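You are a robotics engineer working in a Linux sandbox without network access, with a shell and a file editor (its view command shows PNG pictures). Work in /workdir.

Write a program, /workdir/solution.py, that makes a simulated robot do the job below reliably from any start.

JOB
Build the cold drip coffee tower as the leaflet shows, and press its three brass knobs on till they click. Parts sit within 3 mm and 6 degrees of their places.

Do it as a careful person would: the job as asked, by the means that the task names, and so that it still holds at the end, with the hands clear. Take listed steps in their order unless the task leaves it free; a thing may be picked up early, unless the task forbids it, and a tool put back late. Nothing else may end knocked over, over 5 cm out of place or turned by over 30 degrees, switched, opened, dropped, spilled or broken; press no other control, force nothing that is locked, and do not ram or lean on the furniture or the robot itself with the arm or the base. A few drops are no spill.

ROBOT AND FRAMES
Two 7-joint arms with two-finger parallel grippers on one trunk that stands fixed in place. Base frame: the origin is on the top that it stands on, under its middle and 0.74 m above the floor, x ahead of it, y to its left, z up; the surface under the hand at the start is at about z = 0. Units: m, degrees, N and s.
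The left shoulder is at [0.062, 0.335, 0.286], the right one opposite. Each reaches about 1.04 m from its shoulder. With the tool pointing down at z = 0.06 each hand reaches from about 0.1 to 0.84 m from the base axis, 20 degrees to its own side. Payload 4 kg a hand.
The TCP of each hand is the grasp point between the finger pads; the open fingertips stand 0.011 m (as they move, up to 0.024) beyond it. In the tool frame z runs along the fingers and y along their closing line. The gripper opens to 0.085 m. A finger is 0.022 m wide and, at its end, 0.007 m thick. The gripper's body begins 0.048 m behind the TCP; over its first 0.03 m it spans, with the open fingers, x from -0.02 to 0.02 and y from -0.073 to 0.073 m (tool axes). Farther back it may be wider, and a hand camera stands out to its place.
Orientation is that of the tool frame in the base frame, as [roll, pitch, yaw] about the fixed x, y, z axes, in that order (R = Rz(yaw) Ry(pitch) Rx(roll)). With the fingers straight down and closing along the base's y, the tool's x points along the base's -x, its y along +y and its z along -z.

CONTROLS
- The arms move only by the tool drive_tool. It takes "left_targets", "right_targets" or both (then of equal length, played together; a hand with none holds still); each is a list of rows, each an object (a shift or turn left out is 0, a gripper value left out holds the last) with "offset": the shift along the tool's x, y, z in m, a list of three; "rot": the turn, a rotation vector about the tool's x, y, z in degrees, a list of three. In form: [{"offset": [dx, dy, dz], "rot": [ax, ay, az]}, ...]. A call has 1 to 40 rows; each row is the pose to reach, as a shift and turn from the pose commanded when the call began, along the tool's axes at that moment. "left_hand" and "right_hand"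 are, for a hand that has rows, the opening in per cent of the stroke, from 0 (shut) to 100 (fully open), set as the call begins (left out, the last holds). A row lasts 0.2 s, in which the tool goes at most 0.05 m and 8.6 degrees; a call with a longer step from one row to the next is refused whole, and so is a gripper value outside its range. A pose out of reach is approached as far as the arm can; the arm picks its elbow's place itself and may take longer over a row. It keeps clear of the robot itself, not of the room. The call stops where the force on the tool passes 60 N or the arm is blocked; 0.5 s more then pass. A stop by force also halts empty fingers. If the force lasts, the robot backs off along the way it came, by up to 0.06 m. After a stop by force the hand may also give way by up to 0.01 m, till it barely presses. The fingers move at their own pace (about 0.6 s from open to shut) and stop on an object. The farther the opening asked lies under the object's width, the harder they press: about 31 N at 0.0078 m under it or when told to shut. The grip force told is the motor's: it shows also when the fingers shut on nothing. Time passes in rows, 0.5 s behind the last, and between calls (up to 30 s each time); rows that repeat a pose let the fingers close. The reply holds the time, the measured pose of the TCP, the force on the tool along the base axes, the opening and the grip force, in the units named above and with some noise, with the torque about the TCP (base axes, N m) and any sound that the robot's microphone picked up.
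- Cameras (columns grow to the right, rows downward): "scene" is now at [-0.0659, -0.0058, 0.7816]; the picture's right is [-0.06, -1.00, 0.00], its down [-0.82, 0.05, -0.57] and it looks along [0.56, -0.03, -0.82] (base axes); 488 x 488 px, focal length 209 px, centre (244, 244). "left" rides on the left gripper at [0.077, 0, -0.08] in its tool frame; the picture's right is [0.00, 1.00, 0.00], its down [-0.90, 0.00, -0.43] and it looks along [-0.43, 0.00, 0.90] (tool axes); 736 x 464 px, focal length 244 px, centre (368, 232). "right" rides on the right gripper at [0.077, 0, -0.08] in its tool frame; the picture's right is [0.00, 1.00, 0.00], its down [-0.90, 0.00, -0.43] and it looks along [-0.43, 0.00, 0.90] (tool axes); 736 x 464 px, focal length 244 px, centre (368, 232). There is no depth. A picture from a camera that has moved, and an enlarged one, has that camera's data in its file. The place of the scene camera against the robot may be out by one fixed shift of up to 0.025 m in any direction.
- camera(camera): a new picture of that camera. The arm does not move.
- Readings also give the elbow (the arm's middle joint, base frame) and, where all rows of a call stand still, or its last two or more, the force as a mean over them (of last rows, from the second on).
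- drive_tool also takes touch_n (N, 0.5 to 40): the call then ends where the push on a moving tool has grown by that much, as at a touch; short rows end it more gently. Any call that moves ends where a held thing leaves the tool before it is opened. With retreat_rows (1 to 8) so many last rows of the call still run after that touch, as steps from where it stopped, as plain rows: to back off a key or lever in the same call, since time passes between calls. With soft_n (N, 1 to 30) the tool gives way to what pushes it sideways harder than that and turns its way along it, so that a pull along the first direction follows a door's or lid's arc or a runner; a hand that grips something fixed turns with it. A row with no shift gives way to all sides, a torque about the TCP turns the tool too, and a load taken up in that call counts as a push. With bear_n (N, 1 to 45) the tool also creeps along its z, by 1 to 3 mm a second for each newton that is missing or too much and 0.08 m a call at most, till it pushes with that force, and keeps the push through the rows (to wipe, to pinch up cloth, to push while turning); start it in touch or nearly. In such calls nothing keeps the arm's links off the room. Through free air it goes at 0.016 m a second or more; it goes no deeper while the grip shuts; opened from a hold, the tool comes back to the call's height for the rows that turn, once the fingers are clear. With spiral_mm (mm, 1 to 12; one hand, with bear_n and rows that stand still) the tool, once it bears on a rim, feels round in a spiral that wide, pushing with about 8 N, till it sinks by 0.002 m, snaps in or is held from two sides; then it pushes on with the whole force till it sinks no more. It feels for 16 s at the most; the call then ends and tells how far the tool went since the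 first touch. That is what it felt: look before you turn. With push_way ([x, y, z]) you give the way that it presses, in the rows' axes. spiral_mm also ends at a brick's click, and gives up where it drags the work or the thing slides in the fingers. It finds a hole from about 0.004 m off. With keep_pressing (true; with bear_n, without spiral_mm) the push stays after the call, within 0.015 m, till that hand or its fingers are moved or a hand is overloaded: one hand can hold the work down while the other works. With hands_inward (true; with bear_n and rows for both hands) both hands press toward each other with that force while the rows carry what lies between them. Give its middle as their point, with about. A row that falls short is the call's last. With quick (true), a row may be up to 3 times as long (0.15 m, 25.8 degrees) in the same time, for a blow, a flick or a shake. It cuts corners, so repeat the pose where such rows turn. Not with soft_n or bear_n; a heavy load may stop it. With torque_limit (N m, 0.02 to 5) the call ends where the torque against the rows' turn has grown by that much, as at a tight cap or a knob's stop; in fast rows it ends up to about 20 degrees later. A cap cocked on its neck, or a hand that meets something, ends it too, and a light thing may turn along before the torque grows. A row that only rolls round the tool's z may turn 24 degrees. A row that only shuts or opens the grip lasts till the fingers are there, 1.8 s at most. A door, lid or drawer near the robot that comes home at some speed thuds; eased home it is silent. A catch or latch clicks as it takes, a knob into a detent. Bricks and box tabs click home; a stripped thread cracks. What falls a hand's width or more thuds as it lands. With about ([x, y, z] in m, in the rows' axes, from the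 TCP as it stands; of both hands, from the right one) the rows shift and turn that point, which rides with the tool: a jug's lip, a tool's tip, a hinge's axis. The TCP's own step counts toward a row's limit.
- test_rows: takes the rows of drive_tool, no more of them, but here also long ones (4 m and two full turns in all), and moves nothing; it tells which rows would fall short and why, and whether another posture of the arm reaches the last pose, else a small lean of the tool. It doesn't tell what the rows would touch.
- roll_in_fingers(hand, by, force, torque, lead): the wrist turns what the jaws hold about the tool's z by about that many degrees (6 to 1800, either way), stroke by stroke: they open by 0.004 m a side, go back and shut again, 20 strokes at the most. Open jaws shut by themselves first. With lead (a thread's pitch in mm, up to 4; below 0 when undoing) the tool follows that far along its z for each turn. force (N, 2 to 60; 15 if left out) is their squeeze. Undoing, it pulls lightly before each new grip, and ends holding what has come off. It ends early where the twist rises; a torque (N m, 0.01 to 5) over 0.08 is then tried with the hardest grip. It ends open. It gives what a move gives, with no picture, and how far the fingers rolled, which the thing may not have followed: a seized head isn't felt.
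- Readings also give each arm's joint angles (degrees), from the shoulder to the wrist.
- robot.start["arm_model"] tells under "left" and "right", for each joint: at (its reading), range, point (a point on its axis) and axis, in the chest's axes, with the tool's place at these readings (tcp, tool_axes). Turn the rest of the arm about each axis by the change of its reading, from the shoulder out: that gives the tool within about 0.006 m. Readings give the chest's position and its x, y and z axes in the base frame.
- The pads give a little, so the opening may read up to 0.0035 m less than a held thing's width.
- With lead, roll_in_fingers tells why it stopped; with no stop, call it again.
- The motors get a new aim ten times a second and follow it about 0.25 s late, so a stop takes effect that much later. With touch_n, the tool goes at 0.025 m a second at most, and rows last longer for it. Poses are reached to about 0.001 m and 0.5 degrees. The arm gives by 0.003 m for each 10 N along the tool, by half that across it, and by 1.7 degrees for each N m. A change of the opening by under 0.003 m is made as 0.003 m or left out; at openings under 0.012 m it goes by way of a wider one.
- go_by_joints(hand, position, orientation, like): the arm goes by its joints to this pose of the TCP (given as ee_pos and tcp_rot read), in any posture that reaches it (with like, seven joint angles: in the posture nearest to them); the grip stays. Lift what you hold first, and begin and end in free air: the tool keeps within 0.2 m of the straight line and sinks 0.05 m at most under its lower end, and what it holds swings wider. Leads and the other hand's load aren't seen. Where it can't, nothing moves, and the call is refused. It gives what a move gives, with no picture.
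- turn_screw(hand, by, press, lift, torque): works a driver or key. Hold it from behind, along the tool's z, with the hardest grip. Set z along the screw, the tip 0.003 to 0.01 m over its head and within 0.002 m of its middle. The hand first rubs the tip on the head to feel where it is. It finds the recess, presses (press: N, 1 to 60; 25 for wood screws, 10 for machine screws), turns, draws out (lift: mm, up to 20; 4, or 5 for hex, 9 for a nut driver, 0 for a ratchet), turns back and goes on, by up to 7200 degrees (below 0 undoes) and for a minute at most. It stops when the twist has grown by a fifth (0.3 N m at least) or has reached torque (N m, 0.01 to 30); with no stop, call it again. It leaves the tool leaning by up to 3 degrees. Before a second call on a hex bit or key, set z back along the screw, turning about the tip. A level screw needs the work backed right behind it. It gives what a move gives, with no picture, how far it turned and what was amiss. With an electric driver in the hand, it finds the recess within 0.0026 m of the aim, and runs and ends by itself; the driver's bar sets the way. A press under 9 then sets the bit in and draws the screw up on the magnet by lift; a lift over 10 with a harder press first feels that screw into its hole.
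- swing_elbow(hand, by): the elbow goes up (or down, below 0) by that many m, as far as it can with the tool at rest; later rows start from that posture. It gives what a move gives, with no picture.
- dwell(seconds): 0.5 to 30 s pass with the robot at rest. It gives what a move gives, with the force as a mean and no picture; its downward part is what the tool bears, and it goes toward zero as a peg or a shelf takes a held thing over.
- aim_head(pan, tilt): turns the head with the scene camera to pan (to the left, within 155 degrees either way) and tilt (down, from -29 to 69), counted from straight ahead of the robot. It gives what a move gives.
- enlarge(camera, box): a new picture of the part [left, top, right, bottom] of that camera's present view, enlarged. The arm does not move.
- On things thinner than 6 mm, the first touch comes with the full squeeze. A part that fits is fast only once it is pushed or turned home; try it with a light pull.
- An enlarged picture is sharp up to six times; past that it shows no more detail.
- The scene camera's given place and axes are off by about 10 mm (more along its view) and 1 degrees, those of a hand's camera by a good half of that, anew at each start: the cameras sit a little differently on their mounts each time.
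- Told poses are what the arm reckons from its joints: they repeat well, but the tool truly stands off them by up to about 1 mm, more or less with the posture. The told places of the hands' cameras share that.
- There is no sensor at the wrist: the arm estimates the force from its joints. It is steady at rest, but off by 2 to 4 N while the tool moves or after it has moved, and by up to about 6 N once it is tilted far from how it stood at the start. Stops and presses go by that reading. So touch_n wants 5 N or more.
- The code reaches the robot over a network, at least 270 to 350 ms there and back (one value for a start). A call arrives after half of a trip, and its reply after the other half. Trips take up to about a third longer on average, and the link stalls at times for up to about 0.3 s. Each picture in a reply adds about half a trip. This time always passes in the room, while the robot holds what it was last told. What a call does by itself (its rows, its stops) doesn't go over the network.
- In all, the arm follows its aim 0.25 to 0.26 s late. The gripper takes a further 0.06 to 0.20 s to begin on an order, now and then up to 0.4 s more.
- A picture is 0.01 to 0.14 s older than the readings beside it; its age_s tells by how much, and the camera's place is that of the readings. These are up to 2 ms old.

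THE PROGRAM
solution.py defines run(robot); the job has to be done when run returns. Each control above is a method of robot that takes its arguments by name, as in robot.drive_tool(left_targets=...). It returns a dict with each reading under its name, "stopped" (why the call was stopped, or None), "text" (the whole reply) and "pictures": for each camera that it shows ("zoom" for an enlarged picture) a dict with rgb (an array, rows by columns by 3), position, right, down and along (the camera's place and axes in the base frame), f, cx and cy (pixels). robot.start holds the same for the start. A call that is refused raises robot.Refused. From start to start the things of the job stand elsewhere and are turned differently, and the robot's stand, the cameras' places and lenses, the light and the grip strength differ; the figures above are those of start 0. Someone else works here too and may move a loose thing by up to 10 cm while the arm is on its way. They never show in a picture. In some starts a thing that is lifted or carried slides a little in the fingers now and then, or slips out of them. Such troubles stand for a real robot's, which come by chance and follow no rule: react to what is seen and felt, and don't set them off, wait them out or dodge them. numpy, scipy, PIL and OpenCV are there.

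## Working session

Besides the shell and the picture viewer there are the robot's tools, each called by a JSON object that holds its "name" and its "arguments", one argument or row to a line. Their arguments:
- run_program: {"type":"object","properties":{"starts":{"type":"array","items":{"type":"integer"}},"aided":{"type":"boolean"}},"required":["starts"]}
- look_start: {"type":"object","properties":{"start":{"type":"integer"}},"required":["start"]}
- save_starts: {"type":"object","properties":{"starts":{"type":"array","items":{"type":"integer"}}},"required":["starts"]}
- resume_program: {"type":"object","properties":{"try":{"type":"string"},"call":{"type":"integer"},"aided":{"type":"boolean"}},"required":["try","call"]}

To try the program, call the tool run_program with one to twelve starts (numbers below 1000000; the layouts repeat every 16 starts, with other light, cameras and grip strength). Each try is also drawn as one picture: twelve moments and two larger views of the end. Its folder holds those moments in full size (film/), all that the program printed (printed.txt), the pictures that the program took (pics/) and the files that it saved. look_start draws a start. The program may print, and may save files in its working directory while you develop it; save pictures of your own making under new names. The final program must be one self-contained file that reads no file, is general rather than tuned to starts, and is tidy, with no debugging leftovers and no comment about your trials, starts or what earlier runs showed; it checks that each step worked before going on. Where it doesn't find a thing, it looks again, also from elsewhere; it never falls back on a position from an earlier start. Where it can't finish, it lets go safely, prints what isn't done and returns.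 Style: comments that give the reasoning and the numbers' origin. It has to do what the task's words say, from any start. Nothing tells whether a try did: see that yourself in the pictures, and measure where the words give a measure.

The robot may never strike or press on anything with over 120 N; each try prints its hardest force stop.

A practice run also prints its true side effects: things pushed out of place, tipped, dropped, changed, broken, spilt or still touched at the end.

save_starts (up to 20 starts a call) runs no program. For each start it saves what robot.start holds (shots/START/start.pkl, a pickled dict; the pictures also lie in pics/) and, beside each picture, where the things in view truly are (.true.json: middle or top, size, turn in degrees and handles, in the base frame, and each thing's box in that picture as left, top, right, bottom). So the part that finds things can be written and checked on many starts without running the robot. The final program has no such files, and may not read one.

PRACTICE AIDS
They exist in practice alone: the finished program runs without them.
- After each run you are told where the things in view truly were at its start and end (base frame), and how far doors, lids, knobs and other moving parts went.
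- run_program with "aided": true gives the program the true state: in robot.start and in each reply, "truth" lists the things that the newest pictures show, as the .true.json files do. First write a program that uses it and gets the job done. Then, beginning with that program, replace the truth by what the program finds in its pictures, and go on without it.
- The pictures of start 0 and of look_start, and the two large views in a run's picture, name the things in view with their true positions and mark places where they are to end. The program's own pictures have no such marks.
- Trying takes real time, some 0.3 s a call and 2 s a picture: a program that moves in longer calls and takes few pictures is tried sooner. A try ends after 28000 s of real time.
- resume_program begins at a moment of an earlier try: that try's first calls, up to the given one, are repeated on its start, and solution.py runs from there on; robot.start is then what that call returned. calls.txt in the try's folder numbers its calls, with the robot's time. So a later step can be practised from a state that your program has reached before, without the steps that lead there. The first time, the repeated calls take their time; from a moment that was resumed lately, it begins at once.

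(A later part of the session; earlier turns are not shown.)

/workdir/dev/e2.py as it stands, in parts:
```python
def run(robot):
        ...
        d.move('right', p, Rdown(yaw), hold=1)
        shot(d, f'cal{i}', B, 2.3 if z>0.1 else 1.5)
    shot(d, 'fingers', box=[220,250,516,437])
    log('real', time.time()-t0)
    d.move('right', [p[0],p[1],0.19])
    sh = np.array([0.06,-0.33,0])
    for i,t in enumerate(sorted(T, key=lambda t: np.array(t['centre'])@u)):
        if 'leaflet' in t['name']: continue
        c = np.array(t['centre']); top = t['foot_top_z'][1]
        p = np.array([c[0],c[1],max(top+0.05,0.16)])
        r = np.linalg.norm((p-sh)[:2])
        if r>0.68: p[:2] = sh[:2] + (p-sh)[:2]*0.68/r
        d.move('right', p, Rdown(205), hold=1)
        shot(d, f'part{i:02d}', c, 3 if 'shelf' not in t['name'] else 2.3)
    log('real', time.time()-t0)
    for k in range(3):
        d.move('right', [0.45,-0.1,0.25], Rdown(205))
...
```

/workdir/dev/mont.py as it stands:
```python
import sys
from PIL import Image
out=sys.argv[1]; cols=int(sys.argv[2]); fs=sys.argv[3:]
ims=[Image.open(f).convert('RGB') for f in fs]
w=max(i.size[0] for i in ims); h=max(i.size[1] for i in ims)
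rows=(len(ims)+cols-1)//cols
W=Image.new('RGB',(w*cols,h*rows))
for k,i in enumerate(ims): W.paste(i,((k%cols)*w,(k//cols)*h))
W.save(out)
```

View /workdir/pics/m1.png

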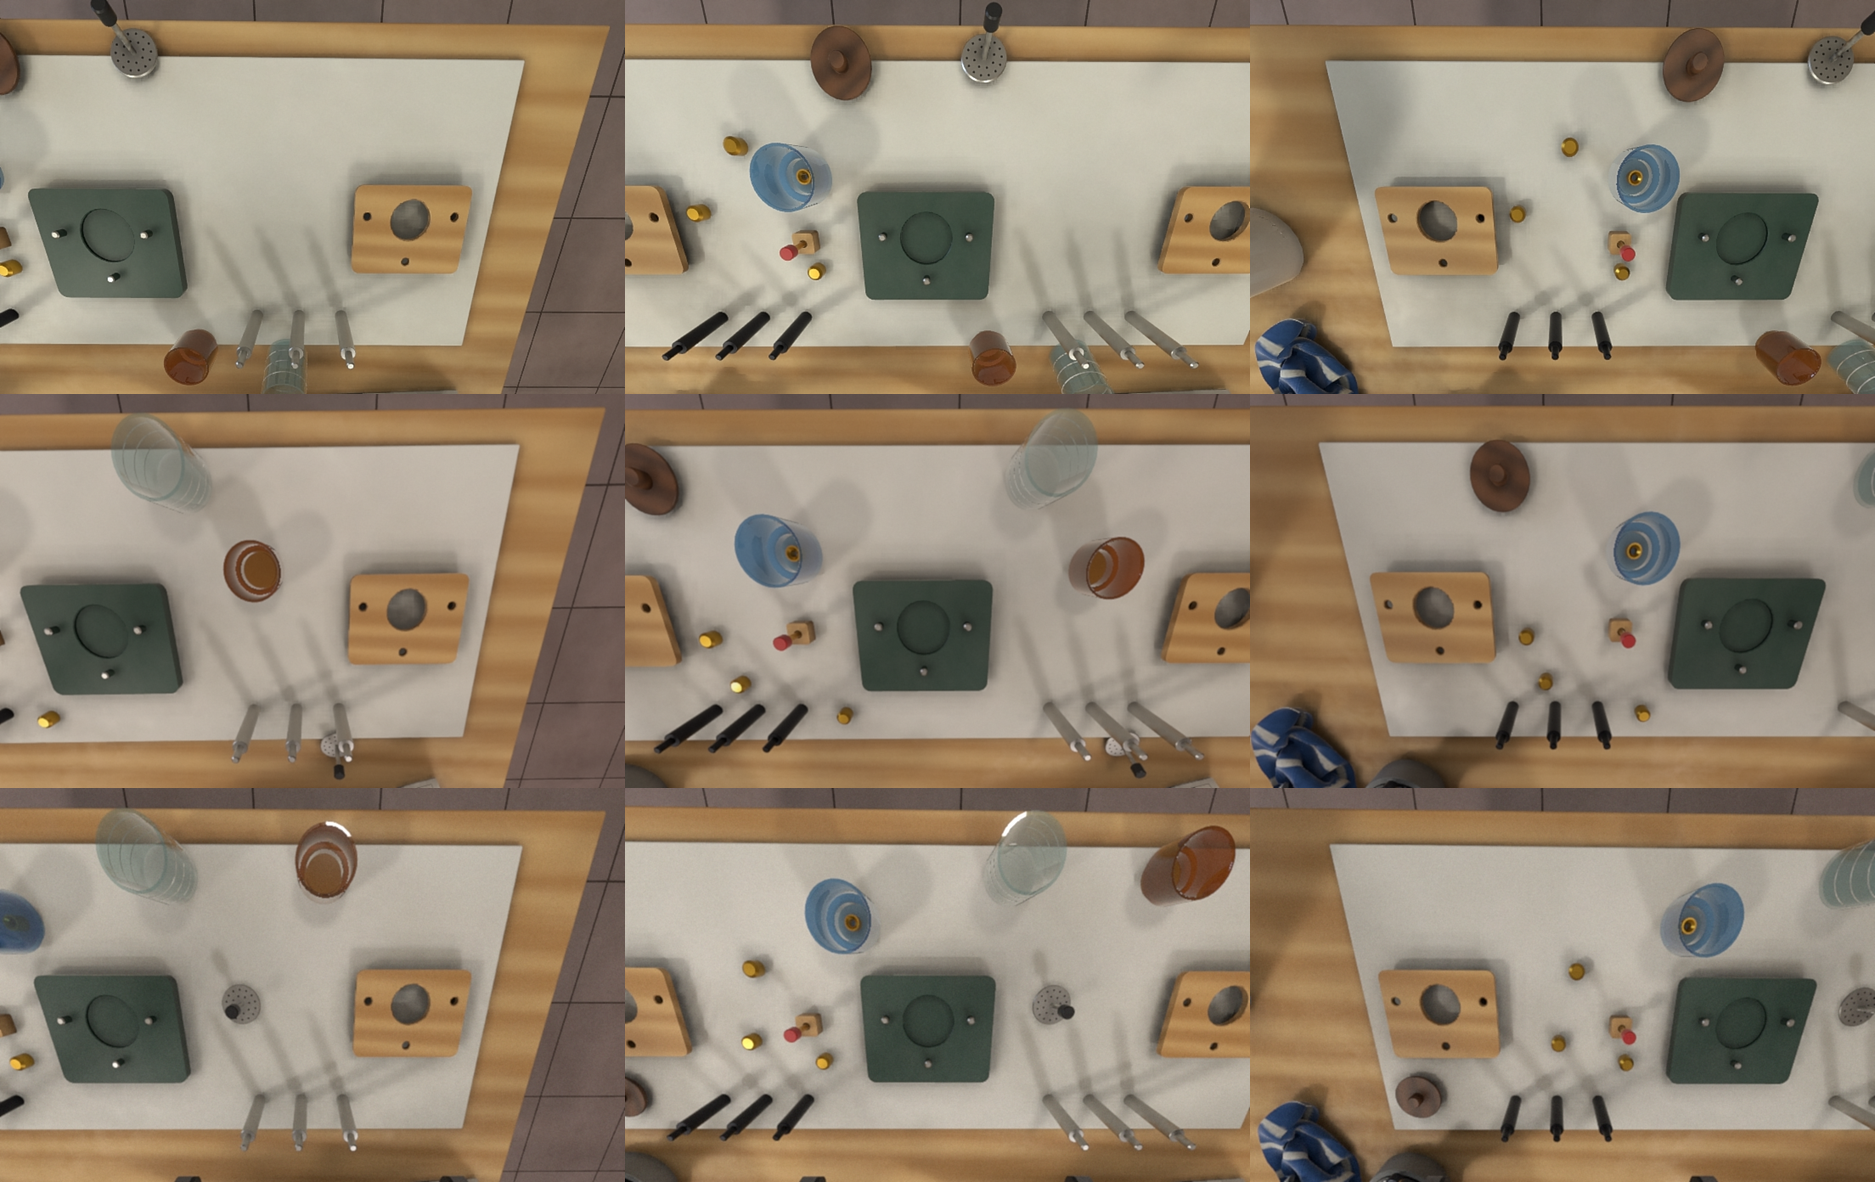

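View /workdir/pics/m2.png

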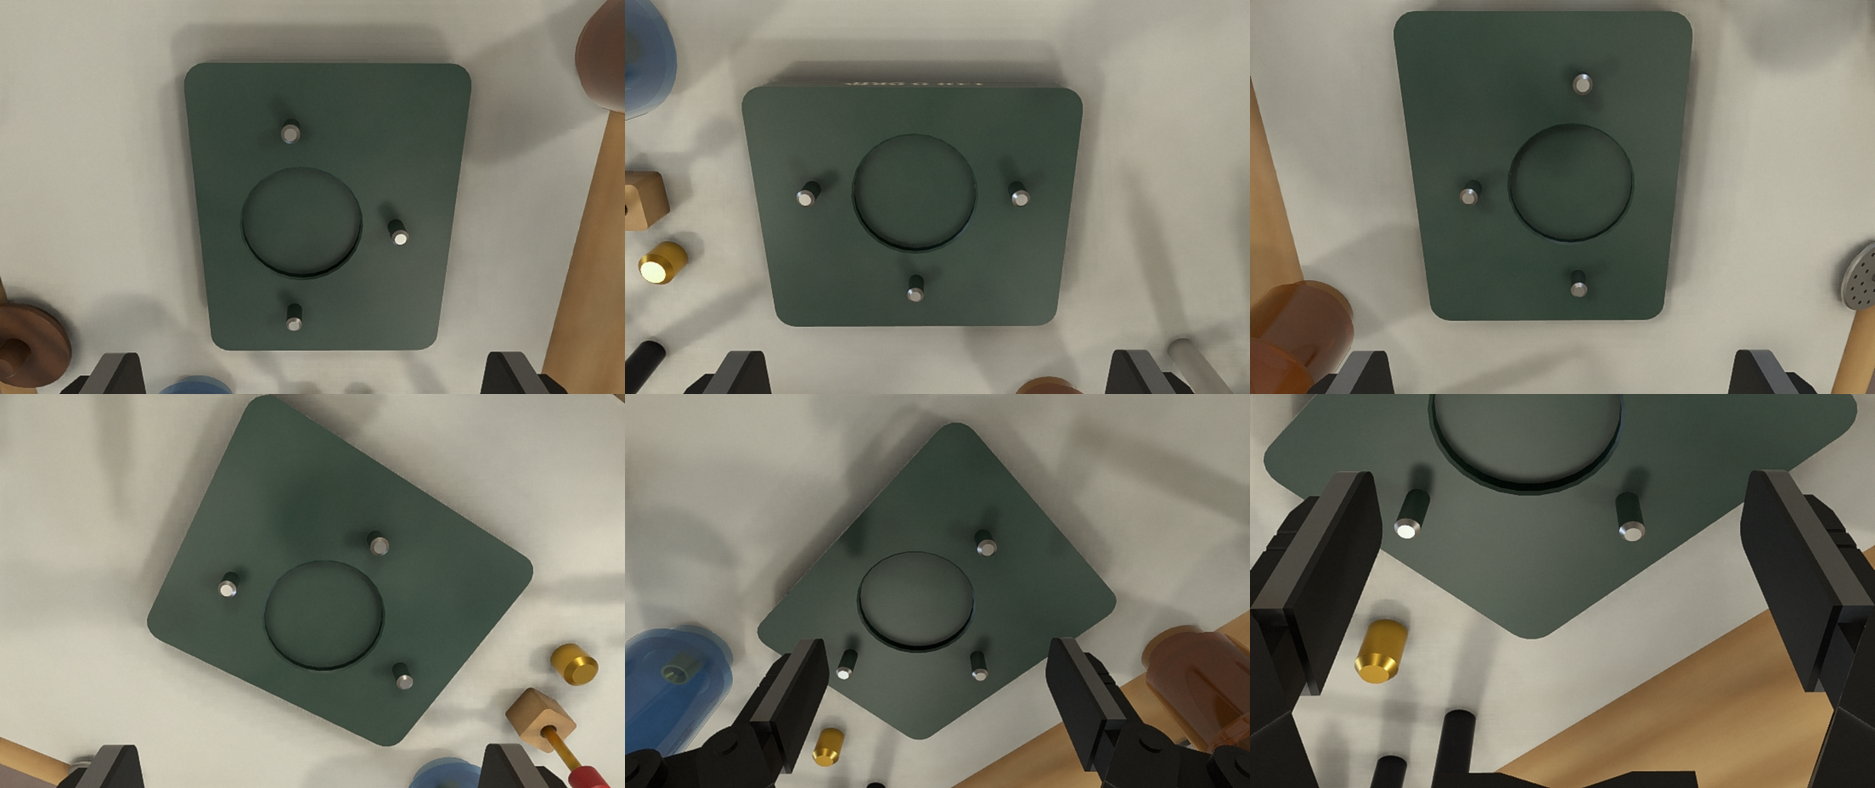

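View /workdir/pics/m3.png

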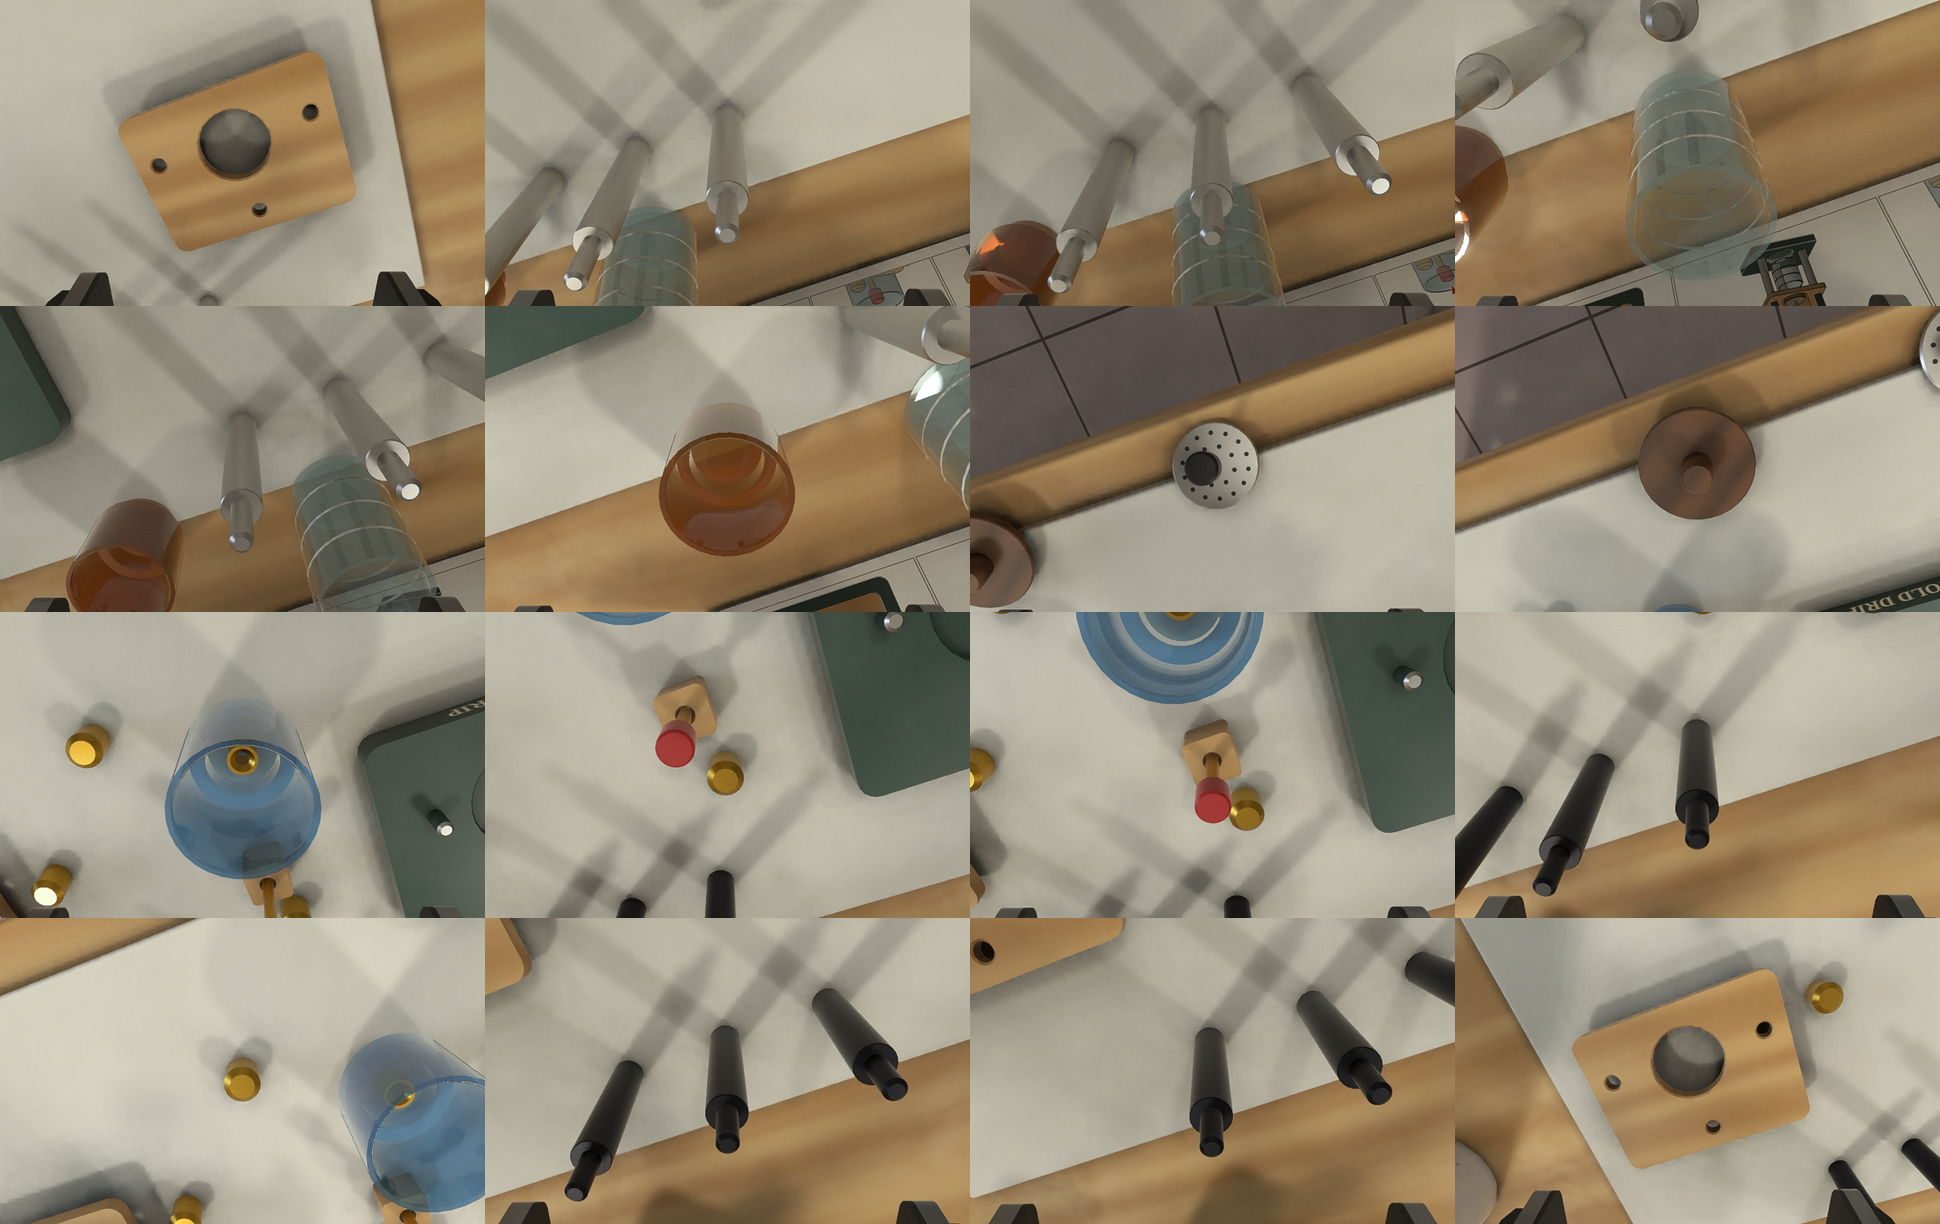

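```bash
cd /workdir; mkdir -p src; cat > dev/v0.py <<'E'
# scratch fitter with free dimensions (development only)
import numpy as np, cv2, pickle, glob
from scipy.spatial.transform import Rotation as Rot
from scipy.optimize import least_squares
from scipy.ndimage import map_coordinates
def rv(v): return Rot.from_rotvec(v).as_matrix()
class V:
    def __init__(s, pic):
        s.pic=pic; s.rgb=pic['rgb']; s.C0=np.array(pic['position'],float)
        u,_,vt=np.linalg.svd(np.array([pic['right'],pic['down'],pic['along']]).T); s.R0=u@vt
        s.f=pic['f']; s.c=np.array([pic['cx'],pic['cy']])-0.5
        s.im=cv2.GaussianBlur(s.rgb.astype(np.float32),(0,0),0.8)
        s.set(np.zeros(6))
    def set(s,h): s.C=s.C0+s.R0@h[:3]; s.R=s.R0@rv(h[3:])
    def proj(s,P):
        q=(P-s.C)@s.R; return s.f*q[...,:2]/q[...,2:]+s.c
def ring(x,y,z,r,n=40):
    a=(np.arange(n)+.5)*2*np.pi/n
    return np.c_[x+r*np.cos(a),y+r*np.sin(a),np.full(n,z)],np.c_[-np.sin(a),np.cos(a),np.zeros(n)]
def line(a,b,n=20):
    a=np.array(a,float);b=np.array(b,float);t=(np.arange(n)+.5)[:,None]/n
    return a+t*(b-a),np.tile((b-a)/np.linalg.norm(b-a),(n,1))
def wall(x,y,z0,z1,r,C,n=14):
    d=C[:2]-[x,y]; D=np.linalg.norm(d); a0=np.arctan2(d[1],d[0]); da=np.arccos(min(r/D,1))
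    L=[line([x+r*np.cos(a0+k*da),y+r*np.sin(a0+k*da),z0],[x+r*np.cos(a0+k*da),y+r*np.sin(a0+k*da),z1],n) for k in(-1,1)]
    return np.vstack([l[0] for l in L]),np.vstack([l[1] for l in L])
def rrect(w,y0,y1,c,z):
    L=[line([-w+c,y0,z],[w-c,y0,z]),line([-w+c,y1,z],[w-c,y1,z]),line([-w,y0+c,z],[-w,y1-c,z]),line([w,y0+c,z],[w,y1-c,z])]
    P,T=ring(0,0,z,c,16); P=P+np.c_[np.sign(P[:,0])*(w-c),np.where(P[:,1]>0,y1-c,y0+c),np.zeros(16)]
    L.append((P,T))
    return np.vstack([l[0] for l in L]),np.vstack([l[1] for l in L])
def visible(P,C,inside):
    d=C-P; d/=np.linalg.norm(d,axis=1)[:,None]
    t=np.r_[np.arange(0.6,10,0.6),np.arange(10,130,2.)]
    return ~inside(P[:,None]+t[None,:,None]*d[:,None]).any(1)
def search(v,p,n,rng,sig):
    t=np.arange(-rng,rng+.01,0.5)
    q=(p[:,None]+t[None,:,None]*n[:,None]).astype(np.float32)
    pr=cv2.remap(v.im,q[...,0],q[...,1],cv2.INTER_LINEAR,borderMode=cv2.BORDER_REPLICATE)
    g=np.linalg.norm(pr[:,2:]-pr[:,:-2],axis=2); t=t[1:-1]
    pk=np.zeros_like(g); pk[:,1:-1]=(g[:,1:-1]>=g[:,2:])&(g[:,1:-1]>g[:,:-2])
    sc=pk*g/(g+15)*np.exp(-t**2/2/sig**2); k=sc.argmax(1).clip(1,len(t)-2); i=np.arange(len(p))
    a,b,c=g[i,k-1],g[i,k],g[i,k+1]
    d=t[k]+0.25*(a-c)/np.minimum(a-2*b+c,-1e-6)
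    H,W=v.im.shape[:2]
    ok=(sc.max(1)>0)&(b>4)&(p[:,0]>3)&(p[:,0]<W-4)&(p[:,1]>3)&(p[:,1]<H-4)
    return d,ok*b/(b+15)
def solve(x0,build,prior,sigs=(8,5,3,2,1.5,1.2,1.2),verbose=False):
    # build(x, vis) -> list of (view, h, P, T, mask)
    x=np.array(x0,float)
    for sg in sigs:
        M=[]
        for v,h,P,T,m in build(x,True):
            v.set(h); p=v.proj(P); t=v.proj(P+T*1e-4)-p; n=np.c_[-t[:,1],t[:,0]]; n/=np.linalg.norm(n,axis=1)[:,None]+1e-12
            d,w=search(v,p,n,max(3*sg,4),sg); M.append((p+d[:,None]*n,n,np.sqrt(w*m)))
        def res(x):
            r=[]
            for (v,h,P,T,_),(q,n,w) in zip(build(x,False),M):
                v.set(h); r.append((((v.proj(P)-q)*n).sum(1)*w)[w>0])
            return np.concatenate(r)
        for it in range(3):
            r=res(x); pr=prior(x); J=[];Jp=[]
            for k in range(len(x)):
                y=x.copy(); y[k]+=1e-4; J.append((res(y)-r)/1e-4); Jp.append((prior(y)-pr)/1e-4)
            J=np.array(J).T; Jp=np.array(Jp).T; w=1/(1+(r/(0.4*sg))**2)
            x=x-np.linalg.solve(J.T@(J*w[:,None])+Jp.T@Jp+1e-9*np.eye(len(x)),J.T@(r*w)+Jp.T@pr)
        if verbose: print(sg,np.median(np.abs(r)),len(r))
    return x,np.median(np.abs(r))
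def draw(v,h,P,m,sc=1):
    v.set(h); im=cv2.resize(v.rgb,None,fx=sc,fy=sc,interpolation=cv2.INTER_CUBIC)
    for p in v.proj(P[m]): cv2.circle(im,tuple(int(round(c)) for c in (p+.5)*sc-.5),1,(255,0,255),-1)
    return im
def save(name,ims,cols):
    while len(ims)%cols: ims.append(ims[0]*0)
    cv2.imwrite(name,np.vstack([np.hstack(ims[i:i+cols]) for i in range(0,len(ims),cols)])[:,:,::-1])
def load(f): return pickle.load(open(f,'rb'))
E
cat > dev/cal0.py <<'E'
from v0 import *
import sys
# base dims mm: w,y0,y1,c,top, recess r, recess y, pinx,piny,pin3y,pin r,pin top r,pin h, chamfer
names='w y0 y1 c rr px py p3 pr ptr ph pc'.split()
D0=np.array([75,-50,74,10,30,48,-4,48,4,2.7,15,1.3])
def base(D,C,vis):
    w,y0,y1,c,rr,px,py,p3,pr,ptr,ph,pc=D
    L=[rrect(w,y0,y1,c,0),ring(0,0,0,rr)]
    pins=((px,py),(-px,py),(0,p3))
    for x,y in pins: L+=[ring(x,y,ph,ptr,16),ring(x,y,ph-pc,pr,16)]
    P=np.vstack([l[0] for l in L]);T=np.vstack([l[1] for l in L])
    m=None
    if vis:
        m=np.ones(len(P),bool)
        N=np.c_[T[:96,1],-T[:96,0]]; N*=np.sign((N*(P[:96,:2]-[0,12])).sum(1))[:,None]
        m[:96]=((C[:2]-P[:96,:2])*N).sum(1)<0
    return P,T,m
def run(s,fitD,D=D0):
    d=f'runs/007_start{s}/'
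    vs=[V(load(d+f'{n}.pkl')['pic']) for n in ('cal0','cal1','cal2','cal3','cal4','survey0','survey1','survey2')]
    T=load(d+'cal0.pkl')['truth']; nd=[t for t in T if t['name']=='valve needle'][0]['centre']
    # init by blob
    u=np.array([-1,1,0])/2**.5; v=np.array([-1,-1,0])/2**.5
    B=np.array(nd)-0.15*u-0.012*v
    x0=np.r_[np.zeros(6),B[:2]*1000,26,135,D]
    def build(x,vis):
        h=np.r_[x[:3]/1000,np.radians(x[3:6])]; R=rv([0,0,np.radians(x[9])]); o=x[6:9]; out=[]
        for v in vs:
            v.set(h); P,T,m=base(x[10:],R.T@(v.C*1000-o),vis); out.append((v,h,(P@R.T+o)/1000,T@R.T,m))
        return out
    pr=lambda k:(lambda x: np.r_[x[:3]/50,x[3:6]/5,(x[10:]-D)*k])
    x,e=solve(x0,build,pr(1e3),sigs=(30,30,20,20,14,10))
    x,e=solve(x,build,pr(1/5 if fitD else 1e3),sigs=(10,8,5,3,2,2,1.5,1.5))
    print(s,e,x[:10].round(2),dict(zip(names,x[10:].round(2).tolist())))
    save('pics/m1.png',[draw(v,h,P,m) for v,h,P,T,m in build(x,True)][:4],2)
    return x
if __name__=='__main__':
  for s in (0,2,14,6): run(s,True)
E
time python3 dev/cal0.py
```

```text
0 0.2752456895613507 [-8.5000e+00  9.1000e+00 -2.8330e+01 -1.9000e-01 -1.7000e-01 -1.1000e-01
  5.0870e+02 -9.9210e+01  5.3600e+01  1.3509e+02] {'w': 74.75, 'y0': -49.83, 'y1': 73.96, 'c': 10.19, 'rr': 29.96, 'px': 48.04, 'py': -4.02, 'p3': 46.0, 'pr': 3.71, 'ptr': 3.71, 'ph': 13.08, 'pc': 0.0}
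2 0.23142200255531453 [-5.2100e+00 -7.3300e+00  6.4600e+00  1.0000e-01  8.0000e-01  1.6000e-01
  4.7365e+02 -1.3340e+02  1.0060e+01  1.3499e+02] {'w': 74.93, 'y0': -49.97, 'y1': 73.89, 'c': 10.42, 'rr': 29.92, 'px': 48.03, 'py': -4.02, 'p3': 46.08, 'pr': 3.85, 'ptr': 3.85, 'ph': 13.14, 'pc': 0.01}
14 0.22238577921574765 [ 3.2100e+00  1.2000e+00 -4.0000e-02  4.4000e-01  2.0000e-01  3.5000e-01
  4.7394e+02 -1.3444e+02  3.1950e+01  1.3502e+02] {'w': 75.09, 'y0': -50.05, 'y1': 74.12, 'c': 10.27, 'rr': 30.02, 'px': 48.11, 'py': -4.01, 'p3': 46.11, 'pr': 3.95, 'ptr': 3.95, 'ph': 13.49, 'pc': 0.0}
6 0.250973655323661 [-1.0800e+00  1.7500e+00 -1.4070e+01  2.7000e-01  6.0000e-01 -2.0000e-02
  4.7407e+02 -6.3490e+01  3.8890e+01  1.3502e+02] {'w': 75.13, 'y0': -50.11, 'y1': 74.11, 'c': 10.51, 'rr': 30.04, 'px': 48.17, 'py': -4.03, 'p3': 46.16, 'pr': 3.81, 'ptr': 3.81, 'ph': 13.2, 'pc': 0.01}
real	0m36.124s
user	0m54.934s
sys	0m0.724s
```

View /workdir/pics/m1.png

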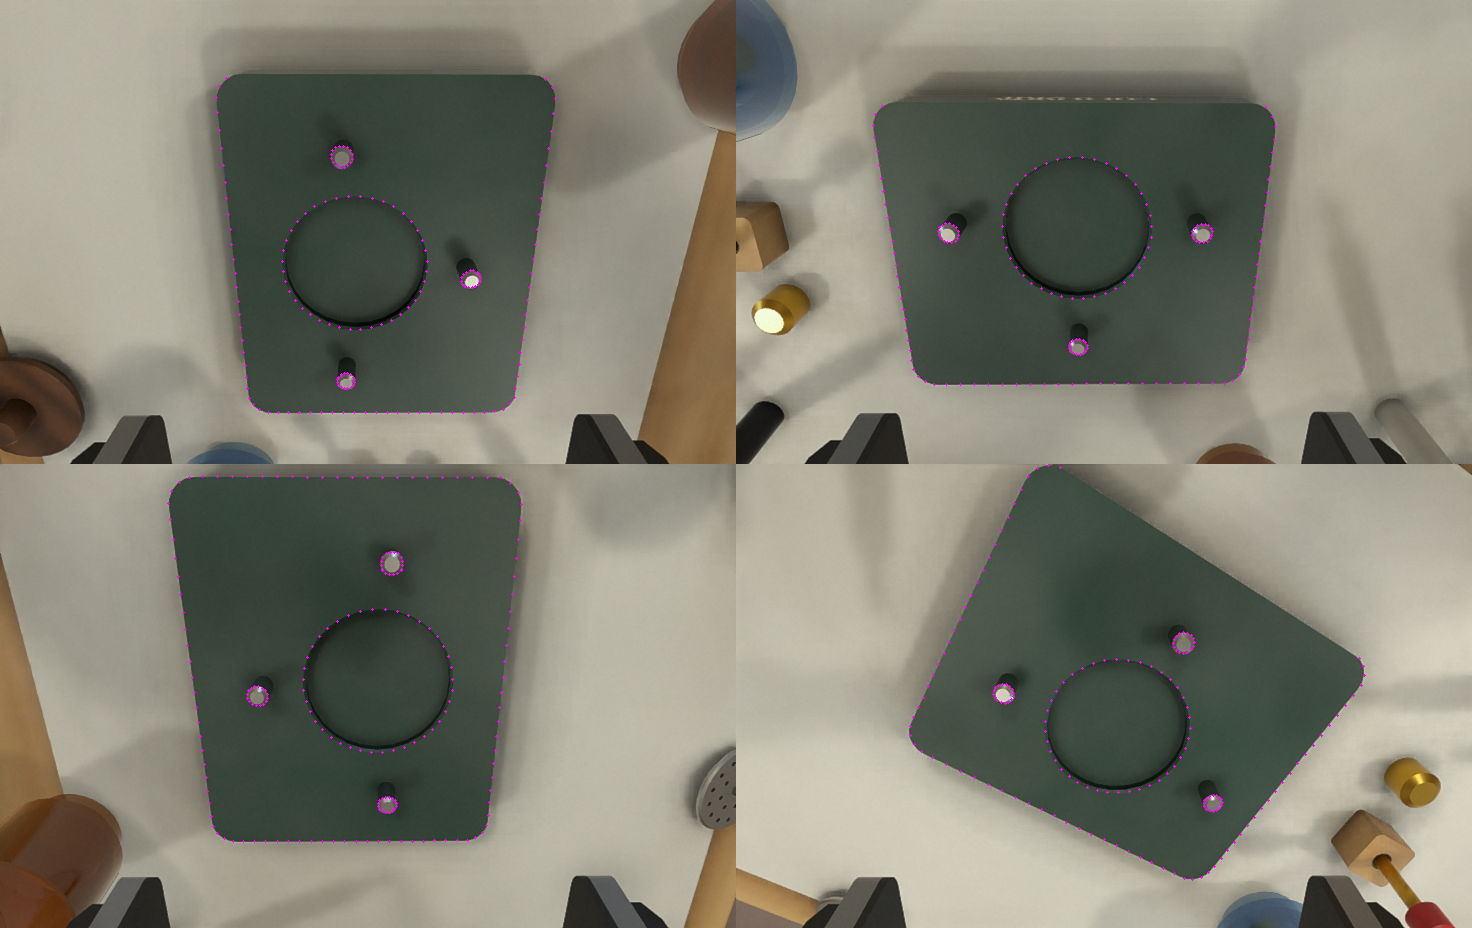

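```bash
cd /workdir; cat > dev/cal1.py <<'E'
from v0 import *
np.set_printoptions(suppress=True,linewidth=200)
import sys
def base(C,th):
    L=[rrect(75,-50,74,10,0),rrect(75,-50,74,10,-th),ring(0,0,0,30)]
    for x,y in ((48,-4),(-48,-4),(0,46)): L+=[ring(x,y,13.5,4,16)]
    P=np.vstack([l[0] for l in L]);T=np.vstack([l[1] for l in L])
    m=np.ones(len(P),bool)
    N=np.c_[T[:96,1],-T[:96,0]]; N*=np.sign((N*(P[:96,:2]-[0,12])).sum(1))[:,None]
    m[:96]=((C[:2]-P[:96,:2])*N).sum(1)<0; m[96:192]=~m[:96]
    return P,T,m
def run(s,extra=(),z=None):
    d=f'runs/007_start{s}/'
    vs=[V(load(d+f'{n}.pkl')['pic']) for n in ('cal0','cal1','cal2','cal3','cal4','survey0','survey1','survey2')]+[V(load(f)['pic']) for f in extra]
    T=load(d+'cal0.pkl')['truth']; nd=[t for t in T if t['name']=='valve needle'][0]['centre']
    x0=np.r_[np.zeros(6),nd[0]*1000+101.7,nd[1]*1000-96.2,z or 26,135,16]
    def build(x,vis):
        h=np.r_[x[:3]/1000,np.radians(x[3:6])]; R=rv([0,0,np.radians(x[9])]); o=x[6:9]; out=[]
        for v in vs:
            v.set(h); P,T,m=base(R.T@(v.C*1000-o),x[10]); out.append((v,h,(P@R.T+o)/1000,T@R.T,m))
        return out
    x,e=solve(x0,build,lambda x: np.r_[x[:3]/50,x[3:6]/5,(x[8]-x0[8])*100,(x[10]-16)*100],sigs=(30,30,20,14,10))
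    x,e=solve(x,build,lambda x: np.r_[x[:3]/50,x[3:6]/5,(x[8]-x0[8])*(100 if z else .01),(x[10]-16)*.01],sigs=(10,8,5,3,2,2,1.5,1.5))
    print(s,round(e,2),x.round(2))
    return x
if __name__=='__main__':
  run(0,[f'runs/006_start0/{n}.pkl' for n in('base_a_z','base_b_z','needle')])
  H={s:run(s,z=24) for s in (0,2,6,14)}
  pickle.dump(H,open('dev/H.pkl','wb'))
E
export OMP_NUM_THREADS=1; time python3 dev/cal1.py
```

```text
0 0.26 [ -8.63  -1.69  -6.63  -0.25  -0.15  -0.15 508.63 -99.34  28.89 135.14  18.11]
0 0.25 [ -8.54  -3.64  -2.08  -0.2   -0.18  -0.08 508.64 -99.33  24.   135.06  17.16]
2 0.22 [  -5.2    -1.28   -6.47    0.11    0.8     0.17  473.62 -133.43   24.    134.98   16.92]
6 0.27 [ -1.1   -4.68  -0.51   0.29   0.6   -0.02 474.11 -63.51  24.   135.03  17.8 ]
14 0.22 [   3.2    -2.1     7.28    0.49    0.2     0.34  473.92 -134.45   24.    135.03   17.28]
real	0m24.348s
user	0m24.189s
sys	0m0.396s
```

```bash
cd /workdir; sed -i 's/run(s,z=24)/run(s,z=26)/; /base_a_z/d' dev/cal1.py; export OMP_NUM_THREADS=1; python3 dev/cal1.py; cat > dev/dims.py <<'E'
from v0 import *
np.set_printoptions(suppress=True,linewidth=200)
import sys
H={s:np.r_[x[:3]/1000,np.radians(x[3:6])] for s,x in load('dev/H.pkl').items()}
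u=np.array([-1,1,0])/2**.5
def post(d): return [(d['r'],0),(d['r'],d['hs']),(d['pr'],d['hs']),(d['pr'],d['hc']),(d['tr'],d['h'])],[],True
def knob(d): return [(d['r'],0),(d['r'],d['hc']),(d['tr'],d['h'])],[],True
def needle(d): return [(d['sr'],28),(d['sr'],d['hs']),(d['r'],d['hs']),(d['r'],d['hc']),(d['tr'],d['h'])],[],True
def sieve(d): return [(d['R'],0),(d['R'],d['t']),(d['sr'],d['t']),(d['sr'],d['hs']),(d['r'],d['hs']),(d['r'],d['hc']),(d['tr'],d['h'])],[],True
def lid(d): return [(d['R'],d['t0']),(d['R'],d['t']),(d['r'],d['t']),(d['r'],d['hc']),(d['tr'],d['h'])],[],True
def beaker(d): return [(d['r'],0),(d['r'],d['h'])],[(d['ri'],d['h']),(d['r'],d['z1']),(d['r'],d['z2']),(d['r'],d['z3'])],False
def cup(d): return [(d['fr'],0),(d['fr'],d['hs']),(d['r'],d['hs']),(d['r'],d['h'])],[(d['ri'],d['h'])],False
def bowl(d): return [(d['fr'],0),(d['fr'],d['hs']),(d['r'],d['hs']),(d['r'],d['h'])],[(d['ri'],d['h']),(d['sr'],d['sz']),(d['si'],d['sz'])],False
K={'long post':(post,dict(r=8,hs=100,pr=4,hc=123.5,tr=2.6,h=125)),'short post':(post,dict(r=8,hs=84,pr=4,hc=104.5,tr=2.6,h=106)),
'brass knob':(knob,dict(r=9,hc=15.5,tr=6,h=19)),'valve needle':(needle,dict(sr=3,hs=56,r=7,hc=69,tr=6,h=70)),
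'spreader sieve':(sieve,dict(R=22.5,t=3,sr=3,hs=44,r=7,hc=57,tr=6,h=58)),'bowl lid':(lid,dict(R=29,t0=7,t=12,r=8,hc=26.5,tr=6.5,h=28)),
'coffee beaker':(beaker,dict(r=28,h=84,ri=25.5,z1=20,z2=40,z3=60)),'amber grounds cup':(cup,dict(fr=20,hs=12,r=27,h=62,ri=24.5)),
'blue water bowl':(bowl,dict(fr=20,hs=12,r=29,h=76,ri=26.5,sr=8,sz=16,si=6))}
def edges(prof,extra,opaque,C,vis):
    L=[ring(0,0,z,r) for r,z in prof]+[wall(0,0,a[1]+1,b[1]-1,a[0],C) for a,b in zip(prof,prof[1:]) if abs(a[0]-b[0])<1e-9 and b[1]-a[1]>7]
    n0=sum(len(l[0]) for l in L)
    L+=[ring(0,0,z,r) for r,z in extra]
    P=np.vstack([l[0] for l in L]);T=np.vstack([l[1] for l in L]);m=None
    if vis:
        r,z=np.array(prof).T; z=z+np.arange(len(z))*1e-6
        m=visible(P,C,lambda Q:np.hypot(Q[...,0],Q[...,1])<np.interp(Q[...,2],z,r,0,0)-0.05)
        if not opaque: m[n0:]|=(np.hypot(*P[n0:,:2].T)<20)
    return P,T,m
def inst(name):
    out=[]
    for s in H:
        d=f'runs/007_start{s}/'
        T=pickle.load(open(f'shots/{s}/pics/000_scene.true.json','rb')) if 0 else None
        T0=load(d+'survey1.pkl')['truth']
        fs=sorted(glob.glob(d+'part*.pkl'))+glob.glob(d+'survey?.pkl')+glob.glob(d+'cal?.pkl')+(glob.glob('runs/006_start0/*_z.pkl') if s==0 else [])
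        vs=[V(load(f)['pic']) for f in fs]
        for t in [t for t in T0 if t['name']==name and t['tilt']==0][:1]:
            c=np.array(t['centre']); use=[]
            for v in vs:
                v.set(H[s]); p=v.proj(c); D=np.linalg.norm(c-v.C)
                if 60<p[0]<676 and 50<p[1]<414 and (c-v.C)@v.R[:,2]>0: use.append((v.f/D,v))
            use.sort(key=lambda a:-a[0])
            out.append((s,np.array([c[0],c[1],t['foot_top_z'][0]])*1000,[v for _,v in use[:4]]))
    return out
for name in sys.argv[1:]:
    fn,D=K[name]; I=inst(name); keys=list(D); D0=np.array([D[k] for k in keys],float)
    x0=np.r_[D0,np.zeros(3*len(I))]
    def build(x,vis):
        out=[]
        for i,(s,o,vs) in enumerate(I):
            o=o+x[len(D0)+3*i:len(D0)+3*i+3]
            for v in vs:
                v.set(H[s]); P,T,m=edges(*fn(dict(zip(keys,x))),v.C*1000-o,vis); out.append((v,H[s],(P+o)/1000,T,m))
        return out
    w=np.array([30 if k=='h' else (0.5 if k[0] in 'hzt' and k!='tr' or k=='sz' else 3) for k in keys])
    x,e=solve(x0,build,lambda x:np.r_[(x[:len(D0)]-D0)*w,x[len(D0):]*2],sigs=(6,5,4,3,2,1.5,1.2,1.2))
    print(name,round(e,2),dict(zip(keys,x.round(2).tolist())),x[len(D0):].round(1))
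    ims=[]
    B=build(x,True); B.sort(key=lambda b:-b[0].f/np.linalg.norm(b[2].mean(0)-b[0].C))
    for v,h,P,T,m in B[:4]:
        v.set(h); p=v.proj(P); c=(p.min(0)+p.max(0))/2; r=(p.max(0)-p.min(0)).max()/2*1.1; k=190/r
        im=cv2.warpAffine(v.rgb,np.array([[k,0,190-k*c[0]],[0,k,190-k*c[1]]]),(380,380),flags=cv2.INTER_CUBIC)
        for q in (p[m]-c)*k+190: cv2.circle(im,(int(round(q[0])),int(round(q[1]))),1,(255,0,255),-1)
        ims.append(im)
    save(f'pics/d_{name.split()[0]}{name.split()[-1]}.png',ims,4)
E
(python3 dev/dims.py 'long post' 'short post' 'brass knob' 'valve needle' & python3 dev/dims.py 'spreader sieve' 'bowl lid' 'coffee beaker' 'amber grounds cup' 'blue water bowl'; wait); python3 dev/mont.py pics/m1.png 1 pics/d_longpost.png pics/d_shortpost.png pics/d_brassknob.png pics/d_valveneedle.png;  python3 dev/mont.py pics/m2.png 1 pics/d_spreadersieve.png pics/d_bowllid.png pics/d_coffeebeaker.png pics/d_ambercup.png pics/d_bluebowl.png
```

```text
0 0.26 [ -8.54  -2.78  -3.89  -0.2   -0.18  -0.08 508.64 -99.32  26.   135.06  17.17]
2 0.22 [  -5.21   -0.44   -8.28    0.1     0.8     0.17  473.61 -133.44   26.    134.98   16.95]
6 0.27 [ -1.1   -3.81  -2.32   0.29   0.6   -0.02 474.11 -63.51  26.   135.03  17.81]
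14 0.22 [   3.2    -1.23    5.48    0.49    0.19    0.35  473.92 -134.45   26.    135.02   17.26]
spreader sieve 0.31 {'R': 22.64, 't': 1.6, 'sr': 2.74, 'hs': 42.81, 'r': 6.84, 'hc': 56.01, 'tr': 6.66, 'h': 57.98} [-0.3 -0.5 -1.9  0.1  0.6 -1.3]
bowl lid 0.31 {'R': 29.01, 't0': 7.32, 't': 9.82, 'r': 6.49, 'hc': 26.84, 'tr': 6.73, 'h': 27.99} [-0.4  0.1 -1.  -0.9  0.4 -0.4  0.4  0.1 -0.8 -0.1 -0.2 -1. ]
coffee beaker 0.24 {'r': 27.93, 'h': 83.98, 'ri': 27.81, 'z1': 21.92, 'z2': 42.33, 'z3': 61.96} [ 0.3  1.1 -1.5  0.6  0.4 -1.3]
amber grounds cup 0.25 {'fr': 20.27, 'hs': 15.61, 'r': 26.83, 'h': 61.98, 'ri': 26.79} [ 0.1 -0.6 -1.5 -0.   1.1 -1.6  0.3 -0.1 -1.1  0.2 -0.2 -1.3]
blue water bowl 0.3 {'fr': 19.57, 'hs': 15.8, 'r': 28.89, 'h': 75.97, 'ri': 28.82, 'sr': 7.49, 'sz': 19.94, 'si': 5.86} [-0.5 -0.5 -1.4  0.1  0.6 -1.3  0.8 -0.5 -1.8  0.5 -0.2 -1.6]
long post 0.29 {'r': 7.9, 'hs': 99.36, 'pr': 3.87, 'hc': 123.09, 'tr': 2.63, 'h': 124.97} [-0.6 -0.2 -1.6 -0.4  0.6 -1.7  0.7  0.3 -2.  -0.  -0.1 -0.5]
short post 0.33 {'r': 7.88, 'hs': 83.14, 'pr': 3.92, 'hc': 103.97, 'tr': 2.77, 'h': 105.98} [-0.6 -0.7 -1.3 -0.2  0.1 -1.6  0.5  0.5 -1.2  0.6 -0.2 -0.6]
brass knob 0.26 {'r': 8.83, 'hc': 15.83, 'tr': 5.99, 'h': 18.97} [ 0.4 -0.4 -0.6 -0.1  0.3 -1.4  0.3  0.3 -1.5  0.1  0.3 -1.2]
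valve needle 0.31 {'sr': 2.87, 'hs': 56.65, 'r': 6.89, 'hc': 69.85, 'tr': 6.91, 'h': 69.96} [-0.8 -0.7 -2.3 -0.   0.9 -2.4  0.5 -0.  -2.5  0.7  0.1 -1.8]
```

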